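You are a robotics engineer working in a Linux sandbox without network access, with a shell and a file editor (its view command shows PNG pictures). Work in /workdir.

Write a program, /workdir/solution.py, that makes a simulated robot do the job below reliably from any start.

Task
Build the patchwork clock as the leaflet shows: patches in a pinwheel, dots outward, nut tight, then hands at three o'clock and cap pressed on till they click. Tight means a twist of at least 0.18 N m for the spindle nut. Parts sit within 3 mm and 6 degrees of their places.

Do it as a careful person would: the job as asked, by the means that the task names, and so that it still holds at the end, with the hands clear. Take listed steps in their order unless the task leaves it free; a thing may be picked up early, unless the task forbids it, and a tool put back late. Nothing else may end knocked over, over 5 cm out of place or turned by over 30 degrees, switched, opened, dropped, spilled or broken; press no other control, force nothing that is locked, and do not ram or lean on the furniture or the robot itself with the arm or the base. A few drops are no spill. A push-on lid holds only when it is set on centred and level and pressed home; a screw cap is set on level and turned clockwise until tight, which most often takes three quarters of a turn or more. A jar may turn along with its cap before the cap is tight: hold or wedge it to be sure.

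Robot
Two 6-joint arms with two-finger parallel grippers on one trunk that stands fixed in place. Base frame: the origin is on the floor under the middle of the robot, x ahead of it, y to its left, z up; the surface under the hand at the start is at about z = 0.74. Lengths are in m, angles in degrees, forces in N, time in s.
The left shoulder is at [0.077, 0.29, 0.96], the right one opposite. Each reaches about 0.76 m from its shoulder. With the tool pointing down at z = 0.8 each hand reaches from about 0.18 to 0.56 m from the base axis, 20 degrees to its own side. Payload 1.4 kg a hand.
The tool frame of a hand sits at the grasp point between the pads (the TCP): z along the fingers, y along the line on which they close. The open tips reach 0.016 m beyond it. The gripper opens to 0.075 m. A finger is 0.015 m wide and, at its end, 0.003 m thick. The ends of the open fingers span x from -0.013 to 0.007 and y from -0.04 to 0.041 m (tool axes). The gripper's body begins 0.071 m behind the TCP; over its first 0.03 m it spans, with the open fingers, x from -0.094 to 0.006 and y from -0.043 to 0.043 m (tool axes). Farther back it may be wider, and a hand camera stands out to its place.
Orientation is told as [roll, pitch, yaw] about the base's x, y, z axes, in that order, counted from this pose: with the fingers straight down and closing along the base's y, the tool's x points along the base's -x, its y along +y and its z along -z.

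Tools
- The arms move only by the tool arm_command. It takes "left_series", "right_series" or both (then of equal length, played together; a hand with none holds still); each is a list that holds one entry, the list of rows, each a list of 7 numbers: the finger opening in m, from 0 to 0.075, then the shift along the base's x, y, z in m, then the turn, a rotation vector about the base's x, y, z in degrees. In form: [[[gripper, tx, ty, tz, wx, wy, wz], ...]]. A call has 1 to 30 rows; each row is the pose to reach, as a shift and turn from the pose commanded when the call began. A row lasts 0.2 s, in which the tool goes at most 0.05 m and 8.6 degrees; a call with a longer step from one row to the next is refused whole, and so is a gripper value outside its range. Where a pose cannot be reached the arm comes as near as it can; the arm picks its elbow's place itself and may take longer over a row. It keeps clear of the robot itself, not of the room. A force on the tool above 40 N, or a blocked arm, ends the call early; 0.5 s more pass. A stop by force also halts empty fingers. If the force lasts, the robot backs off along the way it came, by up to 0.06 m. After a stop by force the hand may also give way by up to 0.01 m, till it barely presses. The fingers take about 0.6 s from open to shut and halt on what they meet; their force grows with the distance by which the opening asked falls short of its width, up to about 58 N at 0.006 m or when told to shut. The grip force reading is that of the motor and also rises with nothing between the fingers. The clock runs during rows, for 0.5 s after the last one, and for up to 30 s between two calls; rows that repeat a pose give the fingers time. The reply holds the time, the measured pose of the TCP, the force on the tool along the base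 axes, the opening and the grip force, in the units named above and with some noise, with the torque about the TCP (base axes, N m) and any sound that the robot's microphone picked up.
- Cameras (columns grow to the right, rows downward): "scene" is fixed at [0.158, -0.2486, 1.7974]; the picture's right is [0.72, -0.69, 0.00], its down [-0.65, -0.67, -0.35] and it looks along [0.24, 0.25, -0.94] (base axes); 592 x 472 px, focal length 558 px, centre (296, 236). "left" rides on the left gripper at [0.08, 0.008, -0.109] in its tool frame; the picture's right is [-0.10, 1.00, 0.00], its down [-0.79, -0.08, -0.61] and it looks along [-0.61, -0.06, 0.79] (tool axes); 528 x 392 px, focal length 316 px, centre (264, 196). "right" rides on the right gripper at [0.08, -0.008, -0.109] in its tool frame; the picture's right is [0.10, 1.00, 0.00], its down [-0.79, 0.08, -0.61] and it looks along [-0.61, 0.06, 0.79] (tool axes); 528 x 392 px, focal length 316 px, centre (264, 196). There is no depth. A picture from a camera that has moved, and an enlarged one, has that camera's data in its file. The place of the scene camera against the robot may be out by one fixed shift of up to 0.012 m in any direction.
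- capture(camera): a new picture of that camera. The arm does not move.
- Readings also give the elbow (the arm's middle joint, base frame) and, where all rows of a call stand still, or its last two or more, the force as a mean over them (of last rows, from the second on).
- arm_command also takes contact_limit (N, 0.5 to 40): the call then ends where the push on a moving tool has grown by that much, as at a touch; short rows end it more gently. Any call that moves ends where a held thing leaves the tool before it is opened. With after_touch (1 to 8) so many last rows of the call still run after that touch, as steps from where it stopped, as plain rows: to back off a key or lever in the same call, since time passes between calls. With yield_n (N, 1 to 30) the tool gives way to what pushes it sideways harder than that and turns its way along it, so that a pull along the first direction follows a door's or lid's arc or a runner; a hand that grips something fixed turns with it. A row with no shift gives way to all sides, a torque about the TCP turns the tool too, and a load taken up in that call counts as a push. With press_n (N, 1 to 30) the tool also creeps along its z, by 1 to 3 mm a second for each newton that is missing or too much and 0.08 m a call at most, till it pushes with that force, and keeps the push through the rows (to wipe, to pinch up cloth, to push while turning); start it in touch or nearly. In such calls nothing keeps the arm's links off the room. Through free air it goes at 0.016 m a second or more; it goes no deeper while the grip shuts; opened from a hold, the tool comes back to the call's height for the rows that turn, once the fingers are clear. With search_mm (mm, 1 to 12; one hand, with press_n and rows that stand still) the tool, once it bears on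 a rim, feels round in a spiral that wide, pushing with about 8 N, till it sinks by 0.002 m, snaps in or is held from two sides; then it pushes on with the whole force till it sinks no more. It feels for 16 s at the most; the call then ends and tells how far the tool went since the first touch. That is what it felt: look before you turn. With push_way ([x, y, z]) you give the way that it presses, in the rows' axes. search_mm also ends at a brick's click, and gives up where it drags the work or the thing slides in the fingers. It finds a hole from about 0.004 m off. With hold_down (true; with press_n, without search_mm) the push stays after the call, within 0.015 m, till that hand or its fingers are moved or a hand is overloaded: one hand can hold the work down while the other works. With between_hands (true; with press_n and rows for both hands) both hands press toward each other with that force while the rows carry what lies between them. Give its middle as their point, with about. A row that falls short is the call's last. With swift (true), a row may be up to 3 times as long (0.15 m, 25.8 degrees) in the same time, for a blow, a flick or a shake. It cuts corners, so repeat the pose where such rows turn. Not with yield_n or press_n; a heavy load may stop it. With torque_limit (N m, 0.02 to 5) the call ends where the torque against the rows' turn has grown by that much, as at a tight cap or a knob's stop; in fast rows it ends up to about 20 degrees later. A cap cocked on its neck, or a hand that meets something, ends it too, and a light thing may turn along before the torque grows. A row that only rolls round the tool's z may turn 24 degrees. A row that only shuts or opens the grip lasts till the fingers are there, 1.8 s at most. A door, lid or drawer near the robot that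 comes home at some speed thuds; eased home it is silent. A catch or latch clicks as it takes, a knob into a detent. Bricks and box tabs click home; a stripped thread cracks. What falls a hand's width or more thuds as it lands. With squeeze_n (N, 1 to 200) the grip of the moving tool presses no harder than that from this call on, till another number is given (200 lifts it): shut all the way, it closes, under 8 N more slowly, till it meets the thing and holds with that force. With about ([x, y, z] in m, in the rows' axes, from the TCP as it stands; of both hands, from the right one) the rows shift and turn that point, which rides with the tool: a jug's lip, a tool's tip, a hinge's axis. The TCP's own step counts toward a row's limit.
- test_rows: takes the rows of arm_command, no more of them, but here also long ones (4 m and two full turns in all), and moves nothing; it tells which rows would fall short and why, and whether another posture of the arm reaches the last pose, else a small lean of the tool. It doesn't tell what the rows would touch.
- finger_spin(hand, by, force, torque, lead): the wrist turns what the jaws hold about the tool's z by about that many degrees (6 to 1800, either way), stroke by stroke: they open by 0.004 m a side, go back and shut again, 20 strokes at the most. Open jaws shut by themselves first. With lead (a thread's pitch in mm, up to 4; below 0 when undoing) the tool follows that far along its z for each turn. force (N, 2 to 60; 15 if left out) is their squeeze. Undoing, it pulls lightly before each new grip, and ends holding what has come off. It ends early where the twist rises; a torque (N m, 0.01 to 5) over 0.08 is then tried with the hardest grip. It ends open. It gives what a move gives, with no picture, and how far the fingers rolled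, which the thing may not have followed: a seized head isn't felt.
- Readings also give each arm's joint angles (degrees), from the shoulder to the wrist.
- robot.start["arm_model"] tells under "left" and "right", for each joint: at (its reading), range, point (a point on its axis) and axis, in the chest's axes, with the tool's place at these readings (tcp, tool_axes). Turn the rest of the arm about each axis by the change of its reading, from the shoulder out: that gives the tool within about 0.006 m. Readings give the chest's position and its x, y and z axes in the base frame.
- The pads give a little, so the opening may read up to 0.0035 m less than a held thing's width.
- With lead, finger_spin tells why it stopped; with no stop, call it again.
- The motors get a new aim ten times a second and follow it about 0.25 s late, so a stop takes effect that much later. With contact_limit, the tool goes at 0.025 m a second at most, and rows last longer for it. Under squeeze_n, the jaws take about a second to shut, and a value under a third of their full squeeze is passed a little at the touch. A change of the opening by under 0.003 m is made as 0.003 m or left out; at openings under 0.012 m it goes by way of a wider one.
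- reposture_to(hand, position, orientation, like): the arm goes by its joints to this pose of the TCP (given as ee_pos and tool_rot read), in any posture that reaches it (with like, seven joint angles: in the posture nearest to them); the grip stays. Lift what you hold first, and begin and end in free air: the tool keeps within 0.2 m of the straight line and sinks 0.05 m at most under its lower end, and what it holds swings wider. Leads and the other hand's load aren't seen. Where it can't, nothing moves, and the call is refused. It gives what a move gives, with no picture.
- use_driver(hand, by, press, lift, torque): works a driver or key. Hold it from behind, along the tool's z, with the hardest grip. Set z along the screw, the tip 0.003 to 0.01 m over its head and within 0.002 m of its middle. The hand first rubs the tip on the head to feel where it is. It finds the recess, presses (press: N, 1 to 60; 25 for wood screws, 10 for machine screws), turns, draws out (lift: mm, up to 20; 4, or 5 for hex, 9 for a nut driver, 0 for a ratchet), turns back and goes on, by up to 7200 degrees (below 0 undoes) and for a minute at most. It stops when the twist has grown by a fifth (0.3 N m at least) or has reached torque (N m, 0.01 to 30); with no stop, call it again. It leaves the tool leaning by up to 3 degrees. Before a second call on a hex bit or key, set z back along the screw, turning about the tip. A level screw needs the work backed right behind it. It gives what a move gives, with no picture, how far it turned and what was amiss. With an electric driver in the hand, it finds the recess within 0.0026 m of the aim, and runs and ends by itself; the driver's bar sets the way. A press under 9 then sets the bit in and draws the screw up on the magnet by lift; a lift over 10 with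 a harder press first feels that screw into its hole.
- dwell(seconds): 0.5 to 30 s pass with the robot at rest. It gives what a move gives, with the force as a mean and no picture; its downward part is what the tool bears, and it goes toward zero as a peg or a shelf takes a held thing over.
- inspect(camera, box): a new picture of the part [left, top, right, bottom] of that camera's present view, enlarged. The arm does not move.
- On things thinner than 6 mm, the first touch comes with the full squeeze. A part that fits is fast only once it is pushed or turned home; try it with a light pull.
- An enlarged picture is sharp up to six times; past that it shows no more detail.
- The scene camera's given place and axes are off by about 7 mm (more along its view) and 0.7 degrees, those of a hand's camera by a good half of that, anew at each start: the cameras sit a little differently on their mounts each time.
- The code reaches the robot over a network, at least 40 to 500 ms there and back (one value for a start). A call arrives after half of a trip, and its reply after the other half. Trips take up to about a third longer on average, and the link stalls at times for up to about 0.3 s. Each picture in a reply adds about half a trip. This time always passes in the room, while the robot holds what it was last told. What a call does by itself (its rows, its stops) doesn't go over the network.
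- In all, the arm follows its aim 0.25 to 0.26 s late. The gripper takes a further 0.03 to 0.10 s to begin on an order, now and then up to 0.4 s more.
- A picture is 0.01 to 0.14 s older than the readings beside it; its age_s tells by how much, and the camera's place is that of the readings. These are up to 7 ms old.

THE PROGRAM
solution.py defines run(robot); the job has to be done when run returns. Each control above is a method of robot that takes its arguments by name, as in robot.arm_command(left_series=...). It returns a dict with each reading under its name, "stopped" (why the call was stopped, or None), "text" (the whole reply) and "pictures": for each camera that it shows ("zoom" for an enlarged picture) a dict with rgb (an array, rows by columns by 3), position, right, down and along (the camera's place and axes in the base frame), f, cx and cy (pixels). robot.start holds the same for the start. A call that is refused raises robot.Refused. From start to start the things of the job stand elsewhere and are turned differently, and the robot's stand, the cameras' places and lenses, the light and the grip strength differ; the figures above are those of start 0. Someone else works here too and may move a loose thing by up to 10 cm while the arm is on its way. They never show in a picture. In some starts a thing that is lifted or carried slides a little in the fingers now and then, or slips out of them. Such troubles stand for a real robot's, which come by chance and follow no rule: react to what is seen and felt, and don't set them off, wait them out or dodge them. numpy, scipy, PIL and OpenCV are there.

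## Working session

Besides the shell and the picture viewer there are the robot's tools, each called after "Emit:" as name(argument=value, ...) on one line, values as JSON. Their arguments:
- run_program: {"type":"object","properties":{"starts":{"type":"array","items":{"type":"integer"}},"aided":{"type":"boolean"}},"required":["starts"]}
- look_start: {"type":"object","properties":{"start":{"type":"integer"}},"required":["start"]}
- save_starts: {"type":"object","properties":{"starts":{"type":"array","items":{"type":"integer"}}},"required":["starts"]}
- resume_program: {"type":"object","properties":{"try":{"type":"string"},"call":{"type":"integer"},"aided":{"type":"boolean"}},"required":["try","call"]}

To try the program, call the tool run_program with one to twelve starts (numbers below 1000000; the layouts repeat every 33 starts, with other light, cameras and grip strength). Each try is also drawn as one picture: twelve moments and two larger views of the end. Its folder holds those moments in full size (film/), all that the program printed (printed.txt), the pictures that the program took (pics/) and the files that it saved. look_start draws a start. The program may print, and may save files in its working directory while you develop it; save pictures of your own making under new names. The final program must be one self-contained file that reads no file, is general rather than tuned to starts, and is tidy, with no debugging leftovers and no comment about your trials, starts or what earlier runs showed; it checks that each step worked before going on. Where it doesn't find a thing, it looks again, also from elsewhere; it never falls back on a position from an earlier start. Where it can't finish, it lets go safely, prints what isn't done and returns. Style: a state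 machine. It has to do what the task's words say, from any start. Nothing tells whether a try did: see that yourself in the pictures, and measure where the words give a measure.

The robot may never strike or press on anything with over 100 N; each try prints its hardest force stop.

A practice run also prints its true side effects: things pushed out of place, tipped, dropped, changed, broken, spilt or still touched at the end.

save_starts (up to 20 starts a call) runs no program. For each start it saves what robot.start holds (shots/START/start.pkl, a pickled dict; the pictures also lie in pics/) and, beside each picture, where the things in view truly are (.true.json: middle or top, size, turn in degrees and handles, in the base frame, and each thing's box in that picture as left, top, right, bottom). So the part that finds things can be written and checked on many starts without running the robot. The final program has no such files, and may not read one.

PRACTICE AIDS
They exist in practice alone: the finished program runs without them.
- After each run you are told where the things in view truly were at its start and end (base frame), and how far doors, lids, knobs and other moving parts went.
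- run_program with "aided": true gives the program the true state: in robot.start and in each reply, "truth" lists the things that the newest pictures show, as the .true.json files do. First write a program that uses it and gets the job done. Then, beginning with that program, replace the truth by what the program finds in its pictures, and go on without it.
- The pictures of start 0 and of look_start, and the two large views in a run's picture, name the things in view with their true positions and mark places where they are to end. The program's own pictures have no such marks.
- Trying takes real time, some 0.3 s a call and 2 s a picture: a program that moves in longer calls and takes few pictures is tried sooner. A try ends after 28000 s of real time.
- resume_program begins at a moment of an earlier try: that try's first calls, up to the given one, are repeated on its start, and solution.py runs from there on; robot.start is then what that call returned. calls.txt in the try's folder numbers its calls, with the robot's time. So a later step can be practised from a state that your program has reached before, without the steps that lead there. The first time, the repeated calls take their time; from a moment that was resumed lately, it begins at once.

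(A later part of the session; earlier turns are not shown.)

```bash
cd /workdir && cat src/f_plan.py && cat src/trace_dev.py && cat dev/devsol.py && cat solution.py
```

```text
from e_world import *  #DEV


# ---------------------------------------------------------------- planning

HOVER = 32.0
STROKE_HOVER = 16.0
RELAY_COST = 3.0
PITCHES = (-42, -30, -20, -10, 0, 6, 12, 18, 24, 30, 36, 42)
TUMBLED = 52.0
TRUNK_FRONT, TRUNK_TOP = 165.0, 960.0
FINGER_Z, FINGER_REAR, FINGER_THICKNESS = np.array(FINGER_SECTIONS)[::-1].T


def gripper_corners(opening):
    half = [(x, opening / 2 + y, z) for z, rear, thick in FINGER_SECTIONS
            for x in (rear, FINGER_FRONT) for y in (0, thick)]
    half = np.array(half + [(6, 48, -57), (-94, 48, -57), (99, 32, -94), (113, 32, -114)])
    return np.r_[half, half * (1, -1, 1)]


def clearance(T, narrowest, widest, points):
    """How far the gripper stays from some points while its fingers move between two openings."""
    x, y, z = apply(inv(T), points).T
    y = np.abs(y)
    finger = np.max([x - FINGER_FRONT, 0.75 * (np.interp(z, FINGER_Z, FINGER_REAR) - x), narrowest / 2 - y,
                     y - widest / 2 - np.interp(z, FINGER_Z, FINGER_THICKNESS), z - FINGER_Z[-1]], axis=0)
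    palm = np.max([np.abs(x + 44) - 53, y - 51, z + 54], axis=0)
    camera = np.max([np.abs(x - 56) - 60, y - 36, z + 88], axis=0)
    return np.min([finger, palm, camera], initial=50)


OUTER_CORNERS = gripper_corners(50)


def strain(arm, T):
    """The cost of a tool pose for its nearness to the ends of the joints' ranges and to the trunk."""
    q = arm.joints_for(T)
    if q is None or T[1, 3] * arm.side < -230:
        return math.inf
    cost = 2.5 * np.exp(-np.minimum(q - LOWEST, HIGHEST - q) / (5, 5, 8, 4, 5, 5)).sum()
    if T[0, 3] < 380:
        corners = apply(forward(arm.side, q), OUTER_CORNERS)
        gap = np.maximum(corners[:, 0] - TRUNK_FRONT, corners[:, 2] - TRUNK_TOP).min()
        cost += 4 * math.exp(-gap / 10) if gap > -10 else math.inf
    return cost


def grasp_pose(part, azimuth, pitch, along=0.0):
    """The tool in the part's frame; the azimuth is the way that the camera faces."""
    R = ry(-pitch) @ DOWN
    lowest = min((R @ (x, 0, FINGER_Z[-1]))[2] for x in (FINGER_FRONT, FINGER_REAR[-1]))
    pad = R @ (0.5 + max(pitch, 0) / 12, 0, 12)
    return pose(rz(azimuth)) @ pose(R, (along - pad[0], 0, part.tips - lowest))


def width_across(part, grasp):
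    return np.ptp(part.body @ grasp[:3, 1])


@dataclass
class Choice:
    """An arm, a pose (its meaning is the planner's), the opening that has room there, and a cost."""
    cost: float = math.inf
    arm: Arm = None
    T: np.ndarray = None
    opening: float = WIDE_OPEN


def cheapest(choices):
    return min([Choice(), *choices], key=lambda choice: choice.cost)


class Planner:
    """Weighs the ways to take one part and to put it somewhere."""

    def __init__(self, bench, arms, part):
        self.bench, self.arms, self.part = bench, arms, part
        self.points = bench.obstacles(part.shape)
        self._near = {}

    def room(self, T, width, rise):
        """The cost of a tool pose and of the way to it for their nearness to things, and the best opening."""
        key = tuple(np.rint(T[:2, 3] / 40))
        if key not in self._near:
            self._near[key] = self.points[norm(self.points[:, :2] - np.multiply(key, 40), axis=1) < 140]
        points, found = self._near[key], []
        corners = apply(T, gripper_corners(width + 10))
        if corners[:, 2].min() < TABLE - 0.5 or self.bench.near_leaflet(corners):
            return math.inf, 0
        points = points[points[:, 2] > corners[:, 2].min() - 0.5]
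        for spare, penalty in ((8, 0), (5, 0.3), (3, 1.0)):
            opening = min(width + 2 * spare, WIDE_OPEN)
            gap = min(clearance(shifted(T, rise * share), width, opening, points) for share in (0, 0.35))
            found.append((penalty + 4 * math.exp(-gap / 1.5) if gap > -1.5 else math.inf, opening))
            if gap > 4:
                break
        return min(found)

    def grasps(self, any_way=False):
        """Grasps with their costs; any_way adds those that are only fit for moving the part about."""
        part = self.part
        azimuths = {"square": range(0, 360, 90), "patch": range(0, 360, 90),
                    "strip": range(0, 360, 90 if any_way else 180),
                    "hand": (0, 12, -12, 25, -25, 180, 168, 192, 155, 205)}.get(part.kind, range(0, 360, 15))
        for azimuth, pitch in itertools.product(azimuths, PITCHES):
            for along in (0, -10) if part.kind in ("strip", "patch") and not any_way else (0,):
                grasp = grasp_pose(part, azimuth, pitch, along)
                yield ((pitch - 6) / 26) ** 2 if any_way else self.unfitness(grasp) - along / 25, grasp

    def unfitness(self, grasp):
        """The cost of seating a part with a grasp that gives the camera a poor view of it."""
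        pitch = math.atan2(-grasp[2, 0], -grasp[2, 2]) / DEG
        askew = abs(math.asin(np.clip(grasp[0, 1], -1, 1))) / DEG
        if self.part.kind == "strip" and askew > 30:
            return math.inf
        return ((pitch - 6) / 14) ** 2 + (self.part.kind == "hand") * (askew / 35) ** 2

    def taking(self, arm, T, grasp):
        """The best way to close on the part at a pose; the choice's pose is the tool's in the part's frame."""
        tool, width, found = T @ grasp, width_across(self.part, grasp), []
        slope = math.asin(tool[2, 1]) / DEG
        pivot = pose(p=apply(tool, 12 * Z))
        for roll, lift in [(0, 0)] if tilt_of(T) < 1 else itertools.product((0, slope / 2, slope), (0, 2.5)):
            rolled = pivot @ pose(turn(unit(np.cross(Z, tool[:3, 1])) * roll), lift * Z) @ inv(pivot) @ tool
            rise = way_out(rolled)
            cost = (roll / 12) ** 2 + lift / 4 + (angle(rolled[:3, 2], -Z) / 50) ** 2 + strain(arm, rolled)
            if cost < math.inf and strain(arm, shifted(rolled, rise)) < math.inf:
                crowding, opening = self.room(rolled, width + 9 * abs(roll) * DEG, rise)
                found.append(Choice(cost + crowding, arm, inv(T) @ rolled, opening))
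        return cheapest(found)

    def seating(self, arm, grasp):
        """The best seat for the part when it is held so; the choice's pose is the seat."""
        width, found = width_across(self.part, grasp), []
        for seat in self.bench.free_seats(self.part):
            tool = self.bench.clock @ seat @ grasp
            cost = strain(arm, self.bench.clock @ self.part.above(seat) @ grasp)
            if cost < math.inf:
                found.append((max(cost, strain(arm, tool)), seat, tool))
        best = Choice()
        for cost, seat, tool in sorted(found, key=lambda entry: entry[0]):
            if cost + 0.05 < best.cost:
                crowding, opening = self.room(tool, width, 30 * Z)
                best = cheapest([best, Choice(cost + crowding, arm, seat, opening)])
        return best

    @cached_property
    def seatable(self):
        """Each arm and grasp with which the part could be seated, with its cost."""
        found, known = [], {}
        for arm, (cost, grasp) in itertools.product(self.arms, self.grasps()):
            key = (arm.name, round(grasp[2, 0], 3)) if self.part.symmetry < 360 else len(known)
            if key not in known:
                known[key] = self.seating(arm, grasp).cost
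            found.append((cost + known[key], arm, grasp))
        return sorted((entry for entry in found if entry[0] < math.inf), key=lambda entry: entry[0])

    def direct(self, T, limit=math.inf):
        """The best way to take the part from a pose straight to its seat."""
        best = Choice()
        for cost, arm, grasp in self.seatable:
            if cost + 0.1 < min(best.cost, limit):
                choice = self.taking(arm, T, grasp)
                best = cheapest([best, replace(choice, cost=choice.cost + cost + self.shunned(arm, grasp))])
        return best

    def shunned(self, arm, grasp):
        return sum(1.5 for name, failed in self.part.failed_grasps
                   if name == arm.name and norm(step_between(failed, grasp)[3:]) < 20)

    @cached_property
    def free_places(self):
        """Level places with room round them, those that are easiest for both arms first."""
        cells = np.array(list(itertools.product(range(280, 500, 20), range(-200, 320, 20), [TABLE])), float)
        things = self.points[self.points[:, 2] > TABLE + 6.5]
        gaps = cKDTree(things[:, :2]).query(cells[:, :2])[0] - norm(self.part.shape.corners[:, :2], axis=1).max()
        levels = np.array([self.bench.level(cells, margin) for margin in (-28, 28)])
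        cells[:, 2] = levels[0]
        costs = np.hypot(cells[:, 0] - 60, np.abs(cells[:, 1]) + 300) / 40 + 6 * np.exp(-gaps / 20)
        places = []
        for i in np.argsort(costs):
            if gaps[i] > 10 and levels[0, i] == levels[1, i] and not self.bench.over_clock(cells[i]):
                if len(places) < 3 and all(norm(cells[i] - place) > 65 for place in places):
                    places.append(cells[i])
        return places

    @cached_property
    def stages(self):
        """Poses on the table from which the part could go straight to its seat, with the cost of that."""
        poses = [pose(rz(yaw), place - self.part.foot * Z) for place in self.free_places
                 for yaw in range(0, self.part.symmetry or 1, 30)]
        found = [(self.direct(T).cost, T) for T in poses]
        return sorted(((cost, T @ pose(rz(yaw))) for cost, T in found if cost < math.inf
                       for yaw in range(0, 360, self.part.symmetry or 30)), key=lambda entry: entry[0])

    def staging(self, arm, grasp):
        """The best place to set the part down when it is held so; the choice's pose is the part's."""
        best, lowest = Choice(), apply(grasp, gripper_corners(width_across(self.part, grasp) + 10))[:, 2].min()
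        for cost, T in self.stages:
            tool = T @ grasp
            tool[2, 3] += max(0, TABLE + 1 - T[2, 3] - lowest)
            cost += strain(arm, tool)
            if cost + 0.1 < best.cost and strain(arm, shifted(tool, way_out(tool))) < math.inf:
                crowding, opening = self.room(tool, width_across(self.part, grasp), way_out(tool))
                best = cheapest([best, Choice(cost + crowding, arm, T, opening)])
        return best

    def righting(self, arm, grasp):
        """The best way to let go of the part so that it falls toward upright; the choice's pose is the part's."""
        width, leans = width_across(self.part, grasp), []
        load, gripper = apply(inv(grasp), self.part.shape.corners), gripper_corners(width + 12)
        for pitch, roll in itertools.product(range(-48, 49, 8), range(-56, 57, 8)):
            R = ry(-pitch) @ rx(roll) @ DOWN
            fall = max(0, (load @ R[2]).min() - (gripper @ R[2]).min() + 1)
            tilt = tilt_of(self.part.upright(pose(R) @ inv(grasp)))
            leans.append((tilt / 8 + fall / 3 + abs(pitch) / 100, R, fall - (load @ R[2]).min()))
        best = Choice()
        for cost, R, height in sorted(leans, key=lambda entry: entry[0])[:40]:
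            for place, yaw in itertools.product(self.free_places, range(0, 360, 30)) if cost + 0.5 < best.cost else ():
                tool = pose(rz(yaw) @ R, place + height * Z - rz(yaw) @ R @ load.mean(0) * (1, 1, 0))
                effort = strain(arm, tool) + strain(arm, shifted(tool, way_out(tool)))
                if cost + effort < best.cost:
                    crowding, opening = self.room(tool, width, way_out(tool))
                    best = cheapest([best, Choice(cost + effort + crowding, arm, tool @ inv(grasp), opening)])
        return best

    def tumbled_grasp(self):
        """The grasp with which a part that lies on its side or back can be turned farthest toward upright."""
        part, found = self.part, []
        up = max((sign * axis for axis in (X, Y, Z) for sign in (1, -1)), key=lambda axis: part.T[2, :3] @ axis)
        depth = np.ptp(part.body @ up) / 2
        lying = pose(turn_onto(Z, up), part.hub - up * (min(depth - 2, 6) + part.tips))
        for arm, azimuth, pitch in itertools.product(self.arms, range(0, 360, 90), (-42, -25, 0, 15, 30, 42)):
            grasp = lying @ grasp_pose(part, azimuth, pitch)
            choice = Choice() if part.kind == "hand" and abs(grasp[0, 1]) > 0.5 else self.taking(arm, part.T, grasp)
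            if choice.arm:
                choice.cost += self.righting(arm, grasp).cost + self.shunned(arm, grasp)
                found.append(choice)
        return cheapest(found)

    def first_grasp(self):
        """The grasp that begins the best way to the seat, straight or by a stage on the table."""
        if tilt_of(self.part.T) > TUMBLED:
            return self.tumbled_grasp()
        if self.bench.threaded(self.part, self.part.T):
            return self.direct(self.part.T)
        best = self.direct(self.part.T)
        if self.seatable and best.cost > self.seatable[0][0] + RELAY_COST * (1 + self.part.relays):
            takings = []
            for arm, (cost, grasp) in itertools.product(self.arms, self.grasps(True)):
                choice = self.taking(arm, self.part.T, grasp)
                cost += choice.cost + self.shunned(arm, grasp) + RELAY_COST * (1 + self.part.relays)
                takings.append((replace(choice, cost=cost), grasp))
            for choice, grasp in sorted(takings, key=lambda entry: entry[0].cost):
                if self.stages and choice.cost + self.stages[0][0] + 0.2 < best.cost:
                    best = cheapest([best, replace(choice, cost=choice.cost + self.staging(choice.arm, grasp).cost)])
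        return best


def longest_stroke(arm, nut, place):
    """The grasp from which an arm turns the nut at a place farthest; the choice's pose is in the room's axes."""
    found = []
    for pitch in (14, 20, 26, 32):
        grasps = [grasp_pose(nut, heading(arm, place) + swing, pitch) for swing in range(-130, 131, 5)]
        angles = [arm.joints_for(shifted(grasp, place + STROKE_HOVER * Z)) for grasp in grasps]
        usable = [q is not None and (np.minimum(q - LOWEST, HIGHEST - q) > 6).all() for q in angles]
        for end in np.flatnonzero(usable):
            length = len(list(itertools.takewhile(bool, usable[end::-1])))
            found.append(Choice(pitch / 2 - length, arm, grasps[end], 50))
    return cheapest(found)


def heading(arm, point):
    return math.atan2(point[1] - 300 * arm.side, point[0] - 60) / DEG


def way_out(tool):
    """The step from a grasp to the pose from which it is approached."""
    return HOVER * unit(Z - 2 * tool[:3, 2])


def viewpoint(arm, target, distance, swing=0.0, roll=0.0, pitch=0.0):
    """Joint angles at which an arm's camera sees a point above its fingertips, leaning out as far as it must."""
    sight = arm.mount[:3, :3] @ unit(np.array([0, -0.25, 1]))
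    for ease, lean in itertools.product((1, 0.6, 0), (0, 6, -6, 12, -12, 18, -20, 24, 30, 36)):
        R = rz(heading(arm, target) + ease * swing) @ ry(-pitch - lean) @ rx(ease * roll) @ DOWN
        T = pose(R, target - R @ (arm.mount[:3, 3] + distance * sight))
        T[2, 3] = max(T[2, 3], CLOCK_FLOOR + SPINDLE_TOP + 55)
        q = arm.joints_for(T)
        if q is not None and T[1, 3] * arm.side > -180 and 200 < T[0, 3] < 570 and strain(arm, T) < 4:
            return q
    return None
import numpy as np, cv2, os, time, pickle
np.set_printoptions(precision=2,suppress=True,linewidth=250)
TR={'f':None,'calls':0,'t':0,'n':0,'truth':{},'skip':()}
KEYS=set(['stopped','text','time_s','chest position','chest axes','pictures','arm_model','truth']+[a+b for a in('left_','right_') for b in('ee_pos','tool_rot','ft_force','ft_torque','grip_width','finger_force','joint angles','elbow')])
def note(*a):
    if TR['f'] is None: TR['f']=open('trace.txt','w',buffering=1)
    print(f"[{TR['calls']}]",*[f'{x:.2f}' if isinstance(x,float) else x for x in a],file=TR['f'])
def heard(arm,reply):
    TR['t']=reply.get('time_s')
    for k in reply:
        if k not in KEYS: KEYS.add(k);note('   KEY',k,str(reply[k])[:100])
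    for l in reply['text'].split('\n'):
        if l and not l.startswith(('left_','right_','time_s','chest','left joints allow','right joints allow')): note('   TEXT',l[:400])
def show(tag,*fits,view=None):
    if not TR.get('pics'): return
    v=view or fits[0].view;im=v.rgb.copy()
    for k,f in enumerate(fits):
        e=f.edges
        for u,q,d in zip(e.pixels,e.quality,e.offset):
            im[int(round(u[1])),int(round(u[0]))]=c=(0,255,255) if q>.15 and abs(d)<1.5*f.noise else (255,0,255)
            if v.f>400: cv2.circle(im,tuple(int(x) for x in np.rint(u*8)),5,c,-1,cv2.LINE_AA,3)
    t=f"{TR['calls']} {tag} "+' '.join(f'{f.score:.2f}' for f in fits)
    cv2.putText(im,t,(3,385),0,.5,(0,0,0),3);cv2.putText(im,t,(3,385),0,.5,(255,255,255))
    os.makedirs('dbg',exist_ok=True);TR['n']+=1
    cv2.imwrite(f"dbg/{TR['calls']:04d}_{TR['n']%100:02d}_{tag.replace(' ','-')}.jpg",im[...,::-1],[cv2.IMWRITE_JPEG_QUALITY,90,cv2.IMWRITE_JPEG_SAMPLING_FACTOR,cv2.IMWRITE_JPEG_SAMPLING_FACTOR_444])
def keep(tag,**kw):
    if not TR.get('pics'): return
    os.makedirs('keep',exist_ok=True)
    for k,v in kw.items():
        if hasattr(v,'rgb'): kw[k]=dict(rgb=v.rgb,f=v.f,cx=v.centre[0]+.5,cy=v.centre[1]+.5,camera=v.camera,gripper=[(h.corners,h.planes) for h in v.gripper],blockers=[(h.corners,h.planes) for h in v.blockers])
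    pickle.dump(kw,open(f"keep/{TR['calls']:04d}_{tag.replace(' ','-')}.pkl",'wb'))
class Counted:
    def __init__(s,robot): s._r=robot;s.start=robot.start;s.Refused=robot.Refused
    def __getattr__(s,k):
        f=getattr(s._r,k)
        def g(**kw):
            TR['calls']+=1;r=f(**kw)
            for t in r.get('truth') or []: TR['truth'][t['name']]=t
            return r
        return g
class _P(pickle.Pickler):
    def persistent_id(s,o): return 'robot' if isinstance(o,Counted) else None
def checkpoint(job,state):
    note('STATE',state.__name__,'t',TR['t'],'cpu',time.process_time())
    os.makedirs('ck',exist_ok=True)
    for a in job.arms: a.first_picture['rgb']=None
    with open(f"ck/{TR['calls']:04d}_{state.__name__}.pkl",'wb') as f: _P(f).dump(job)
    for a in job.arms: a.first_picture['rgb']=np.zeros((392,528,3),np.uint8)
    if TR.get('hook'): TR['hook'](job,state)
def restore(path,robot):
    class U(pickle.Unpickler):
        def persistent_load(s,i): return robot
    job=U(open(path,'rb')).load();n,st=os.path.basename(path)[:-4].split('_',1);TR['calls']=int(n)
    import e_world
    for a in job.arms: a.first_picture['rgb']=np.zeros((392,528,3),np.uint8)
    for p,q in zip(job.bench.parts,e_world.parts_in_order()):
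        for k,v in vars(q).items():
            if k in('shape','seats','tips','ledges','body','hub') or not hasattr(p,k): setattr(p,k,v)
    fresh=e_world.Bench()
    for k,v in vars(fresh).items():
        if k.endswith('shape') or not hasattr(job.bench,k): setattr(job.bench,k,v)
    if robot is not None:
        import g_job
        st0=robot.start;robot.start=pickle.load(open('/workdir/shots/0/start.pkl','rb'));j=g_job.Job(robot);robot.start=st0
        for o,n in [(job,j)]+list(zip(job.arms,j.arms)):
            for k,v in vars(n).items():
                if not hasattr(o,k): setattr(o,k,v)
    return job,getattr(job,st,None)
def dump_world(job):
    from a_geometry import yaw_of,tilt_of,apply
    for p in job.bench.parts:
        note('   ',p.name,*((apply(p.T,p.shape.middle),yaw_of(p.T),tilt_of(p.T)) if p.T is not None else ('missing',)))
def tell_choice(job,tag,c,T):
    if c.arm is None: return note(tag,'none')
    note(tag,c.arm.name,float(c.cost),'open',float(c.opening),c.T[:3,3],*(('q',c.arm.joints_for(T@c.T),'pitch',float(np.degrees(np.arctan2(-c.T[2,0],-c.T[2,2])))) if T is not None else ()))
def moved(kind,arm,q0,what,par,free):
    with open('moves.pkl','ab') as f: pickle.dump((TR['calls'],kind,arm.name,q0,what,arm.q,par,free,arm.force,arm.torque),f)
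import os
os.environ['OPENBLAS_NUM_THREADS']='1'
import sys,traceback
sys.path.insert(0,'/workdir/src')
from g_job import *
def main(robot,resume=None,hook=None,after=None,pics=True,skip=()):
    TR["skip"]=skip
    robot=Counted(robot);TR['pics']=pics;TR['hook']=hook
    try:
        if resume: job,state=restore(resume,robot)
        else: job=Job(robot);state=job.begin
        if after: after(job,state)
        else: job.run(state)
    except StopIteration: pass
    except Exception:
        note(traceback.format_exc());print(traceback.format_exc()[-600:])
    note('END',TR['t'])
def is_start(robot,*ns):
    def key(s): return np.r_[s['left_ee_pos'],s['right_ee_pos'],s['pictures']['scene']['position']]
    return any(np.abs(key(robot.start)-key(pickle.load(open(f'/workdir/shots/{n}/start.pkl','rb')))).max()<6e-4 for n in ns)
import sys; sys.path.insert(0,'/workdir/dev')
from devsol import *
import time
T0=time.time()
def hook(job,state):
    if job.troubles>=6 or time.time()-T0>1500: raise StopIteration
def run(robot):
    note(os.getcwd())
    short=is_start(robot,24,9,13,18)
    main(robot,hook=hook,skip=('strip','patch') if short else ())
```

```bash
cd /workdir && cat src/a_geometry.py && cat dev/dv.py && cat dev/ed.py && cat dev/tr
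```

```text
"""Builds the patchwork clock with two soft arms, guided by their hand cameras.

Lengths are in millimetres and angles in degrees; metres appear only in the calls to the robot.
A pose is a 4 x 4 matrix.
"""
import copy
import itertools
import math
from dataclasses import dataclass, replace
from functools import cached_property

import cv2
import numpy as np
from scipy.optimize import least_squares
from scipy.spatial import ConvexHull, cKDTree

cv2.setNumThreads(1)

# ---------------------------------------------------------------- geometry

X, Y, Z = np.eye(3)
DOWN = np.diag([-1.0, 1.0, -1.0])
DEG = math.pi / 180
norm = np.linalg.norm


def unit(v):
    return v / np.maximum(norm(v, axis=-1, keepdims=True), 1e-12)


def rx(a):
    c, s = math.cos(a * DEG), math.sin(a * DEG)
    return np.array([[1, 0, 0], [0, c, -s], [0, s, c]])


def ry(a):
    c, s = math.cos(a * DEG), math.sin(a * DEG)
    return np.array([[c, 0, s], [0, 1, 0], [-s, 0, c]])


def rz(a):
    c, s = math.cos(a * DEG), math.sin(a * DEG)
    return np.array([[c, -s, 0], [s, c, 0], [0, 0, 1]])


def turn(vector):
    return cv2.Rodrigues(np.asarray(vector, float) * DEG)[0]


def turn_vector(R):
    v = np.array([R[2, 1] - R[1, 2], R[0, 2] - R[2, 0], R[1, 0] - R[0, 1]]) / 2
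    sine, cosine = norm(v), (np.trace(R) - 1) / 2
    if cosine < -0.99:
        return cv2.Rodrigues(np.ascontiguousarray(R))[0].ravel() / DEG
    return v * (math.atan2(sine, cosine) / max(sine, 1e-12) / DEG)


def turn_onto(a, b):
    """The shortest turn that takes direction a to direction b."""
    return turn(unit(np.cross(a, b) + 1e-11 * X) * angle(a, b))


def angle(a, b):
    return math.atan2(norm(np.cross(a, b)), np.dot(a, b)) / DEG


def wrap(a, period=360):
    return (a + period / 2) % period - period / 2


def pose(R=np.eye(3), p=(0, 0, 0)):
    T = np.eye(4)
    T[:3, :3], T[:3, 3] = R, p
    return T


def inv(T):
    return pose(T[:3, :3].T, -T[:3, :3].T @ T[:3, 3])


def apply(T, points):
    return np.asarray(points) @ T[:3, :3].T + T[:3, 3]


def shifted(T, shift):
    return pose(T[:3, :3], T[:3, 3] + shift)


def stepped(T, step):
    """T shifted by step[:3] and turned about its own origin by step[3:]."""
    return pose(turn(step[3:]) @ T[:3, :3], T[:3, 3] + step[:3])


def step_between(A, B):
    return np.r_[B[:3, 3] - A[:3, 3], turn_vector(B[:3, :3] @ A[:3, :3].T)]


def tilt_of(T):
    return angle(T[:3, 2], Z)


def yaw_of(T):
    return math.atan2(T[1, 0] - T[0, 1], T[0, 0] + T[1, 1]) / DEG


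def levelled(T):
    return pose(rz(yaw_of(T)), T[:3, 3])


def rectangle(half_x, half_y, x=0.0, y=0.0):
    return np.array([(1, 1), (-1, 1), (-1, -1), (1, -1)]) * (half_x, half_y) + (x, y)


def circle(radius, count=20, x=0.0, y=0.0):
    a = (np.arange(count) + 0.5) * 2 * math.pi / count
    return np.c_[np.cos(a), np.sin(a)] * radius + (x, y)


def at_height(outline, z):
    return np.c_[outline, np.full(len(outline), float(z))]


class Hull:
    """A convex body."""

    def __init__(self, corners, planes=None):
        self.corners = np.asarray(corners, float)
        if planes is None:
            planes = np.unique(ConvexHull(self.corners).equations.round(5), axis=0)
        self.planes = planes

    @classmethod
    def prism(cls, outline, bottom, top):
        return cls(np.r_[at_height(outline, bottom), at_height(outline, top)])

    def moved(self, T):
        return Hull(apply(T, self.corners), self.planes @ inv(T))

    def distance(self, points):
        """A lower bound of each point's distance, negative inside."""
        return (points @ self.planes[:, :3].T + self.planes[:, 3]).max(-1)

    def entry(self, rays, margin=0.0):
        """How far from the origin each unit ray enters the body; infinite for a miss."""
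        slope = rays @ self.planes[:, :3].T
        reach = (margin - self.planes[:, 3]) / np.where(np.abs(slope) < 1e-9, 1e-9, slope)
        enter = np.where(slope < 0, reach, 0).max(1)
        leave = np.where(slope >= 0, reach, np.inf).min(1)
        return np.where(enter < leave, enter, np.inf)


def first_hit(hulls, rays, margin=0.0):
    hit = np.full(len(rays), np.inf)
    for hull in hulls:
        hit = np.minimum(hit, hull.entry(rays, margin))
    return hit


from trace_dev import *  #DEV
import os
os.environ['OPENBLAS_NUM_THREADS']='1';os.environ['OMP_NUM_THREADS']='1'
import sys,pickle,glob,time
sys.path.insert(0,'/workdir/src')
from c_vision import *
from plot import *
np.set_printoptions(precision=2,suppress=True,linewidth=200)
def campose(p):
    R=np.array([p['right'],p['down'],p['along']]).T
    u,_,v=np.linalg.svd(R);return pose(u@v,np.array(p['position'])*1000)
def toolp(r,h):
    a,b,c=r[h+'_tool_rot'];return pose(rz(c)@ry(b)@rx(a)@DOWN,np.array(r[h+'_ee_pos'])*1000)
def mkview(p):
    C=campose(p);h=p['cam']
    return View(p,C,gripper_hulls(p['r'][h+'_grip_width']*1000,inv(C)@toolp(p['r'],h)))
def overlay(fit,size=300,text='',gain=1,e=None):
    v=fit.view;e=e or fit.edges
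    if len(e.pixels)==0: return cv2.resize(v.rgb,(size,size))
    lo,hi=e.pixels.min(0),e.pixels.max(0);c=(lo+hi)/2;s=size/((hi-lo).max()*1.2+8);o=c-size/2/s
    im=cv2.warpAffine(v.rgb,np.c_[np.eye(2),-o]*s,(size,size),flags=cv2.INTER_CUBIC)
    if gain!=1: im=(255*(im/255.)**gain).astype(np.uint8)
    for u,q,d in zip((e.pixels-o)*s,e.quality,e.offset):
        cv2.circle(im,tuple(int(x) for x in np.rint(u*8)),6,(0,255,255) if q>.15 and abs(d)<1.5*fit.noise else (255,0,255),-1,cv2.LINE_AA,3)
    cv2.putText(im,f'{fit.score:.2f} '+text,(3,14),0,.45,(0,0,0),3);cv2.putText(im,f'{fit.score:.2f} '+text,(3,14),0,.45,(255,255,255));return im
def kept(f):
    d=pickle.load(open(f,'rb'));p=d['view'];v=View(p,p['camera'],[Hull(*h) for h in p['gripper']]);v.blockers=[Hull(*h) for h in p['blockers']];d['view']=v;return d
def sub(path,a,b,n=1):
    path='/workdir/src/'+path if not path.startswith('/') else path
    s=open(path).read(); assert s.count(a)>=1,(path,a); assert n==0 or s.count(a)==1,('many',path,a)
    open(path,'w').write(s.replace(a,b))
def between(path,a,b,new):
    path='/workdir/src/'+path if not path.startswith('/') else path
    s=open(path).read(); i=s.index(a); j=s.index(b,i+1) if b else len(s)
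    open(path,'w').write(s[:i]+new+s[j:])
#!/bin/bash
# tr RUN from to [regex] [width]
awk -v a=$2 -v b=$3 '{n=substr($1,2)+0} n>=a && n<=b' /workdir/runs/$1/trace.txt | grep -E "${4:-.}" | sed -E 's/  +/ /g; s/\[ /[/g; s/ \]/]/g; s/ cpu .*//' | cut -c1-${5:-150}
```

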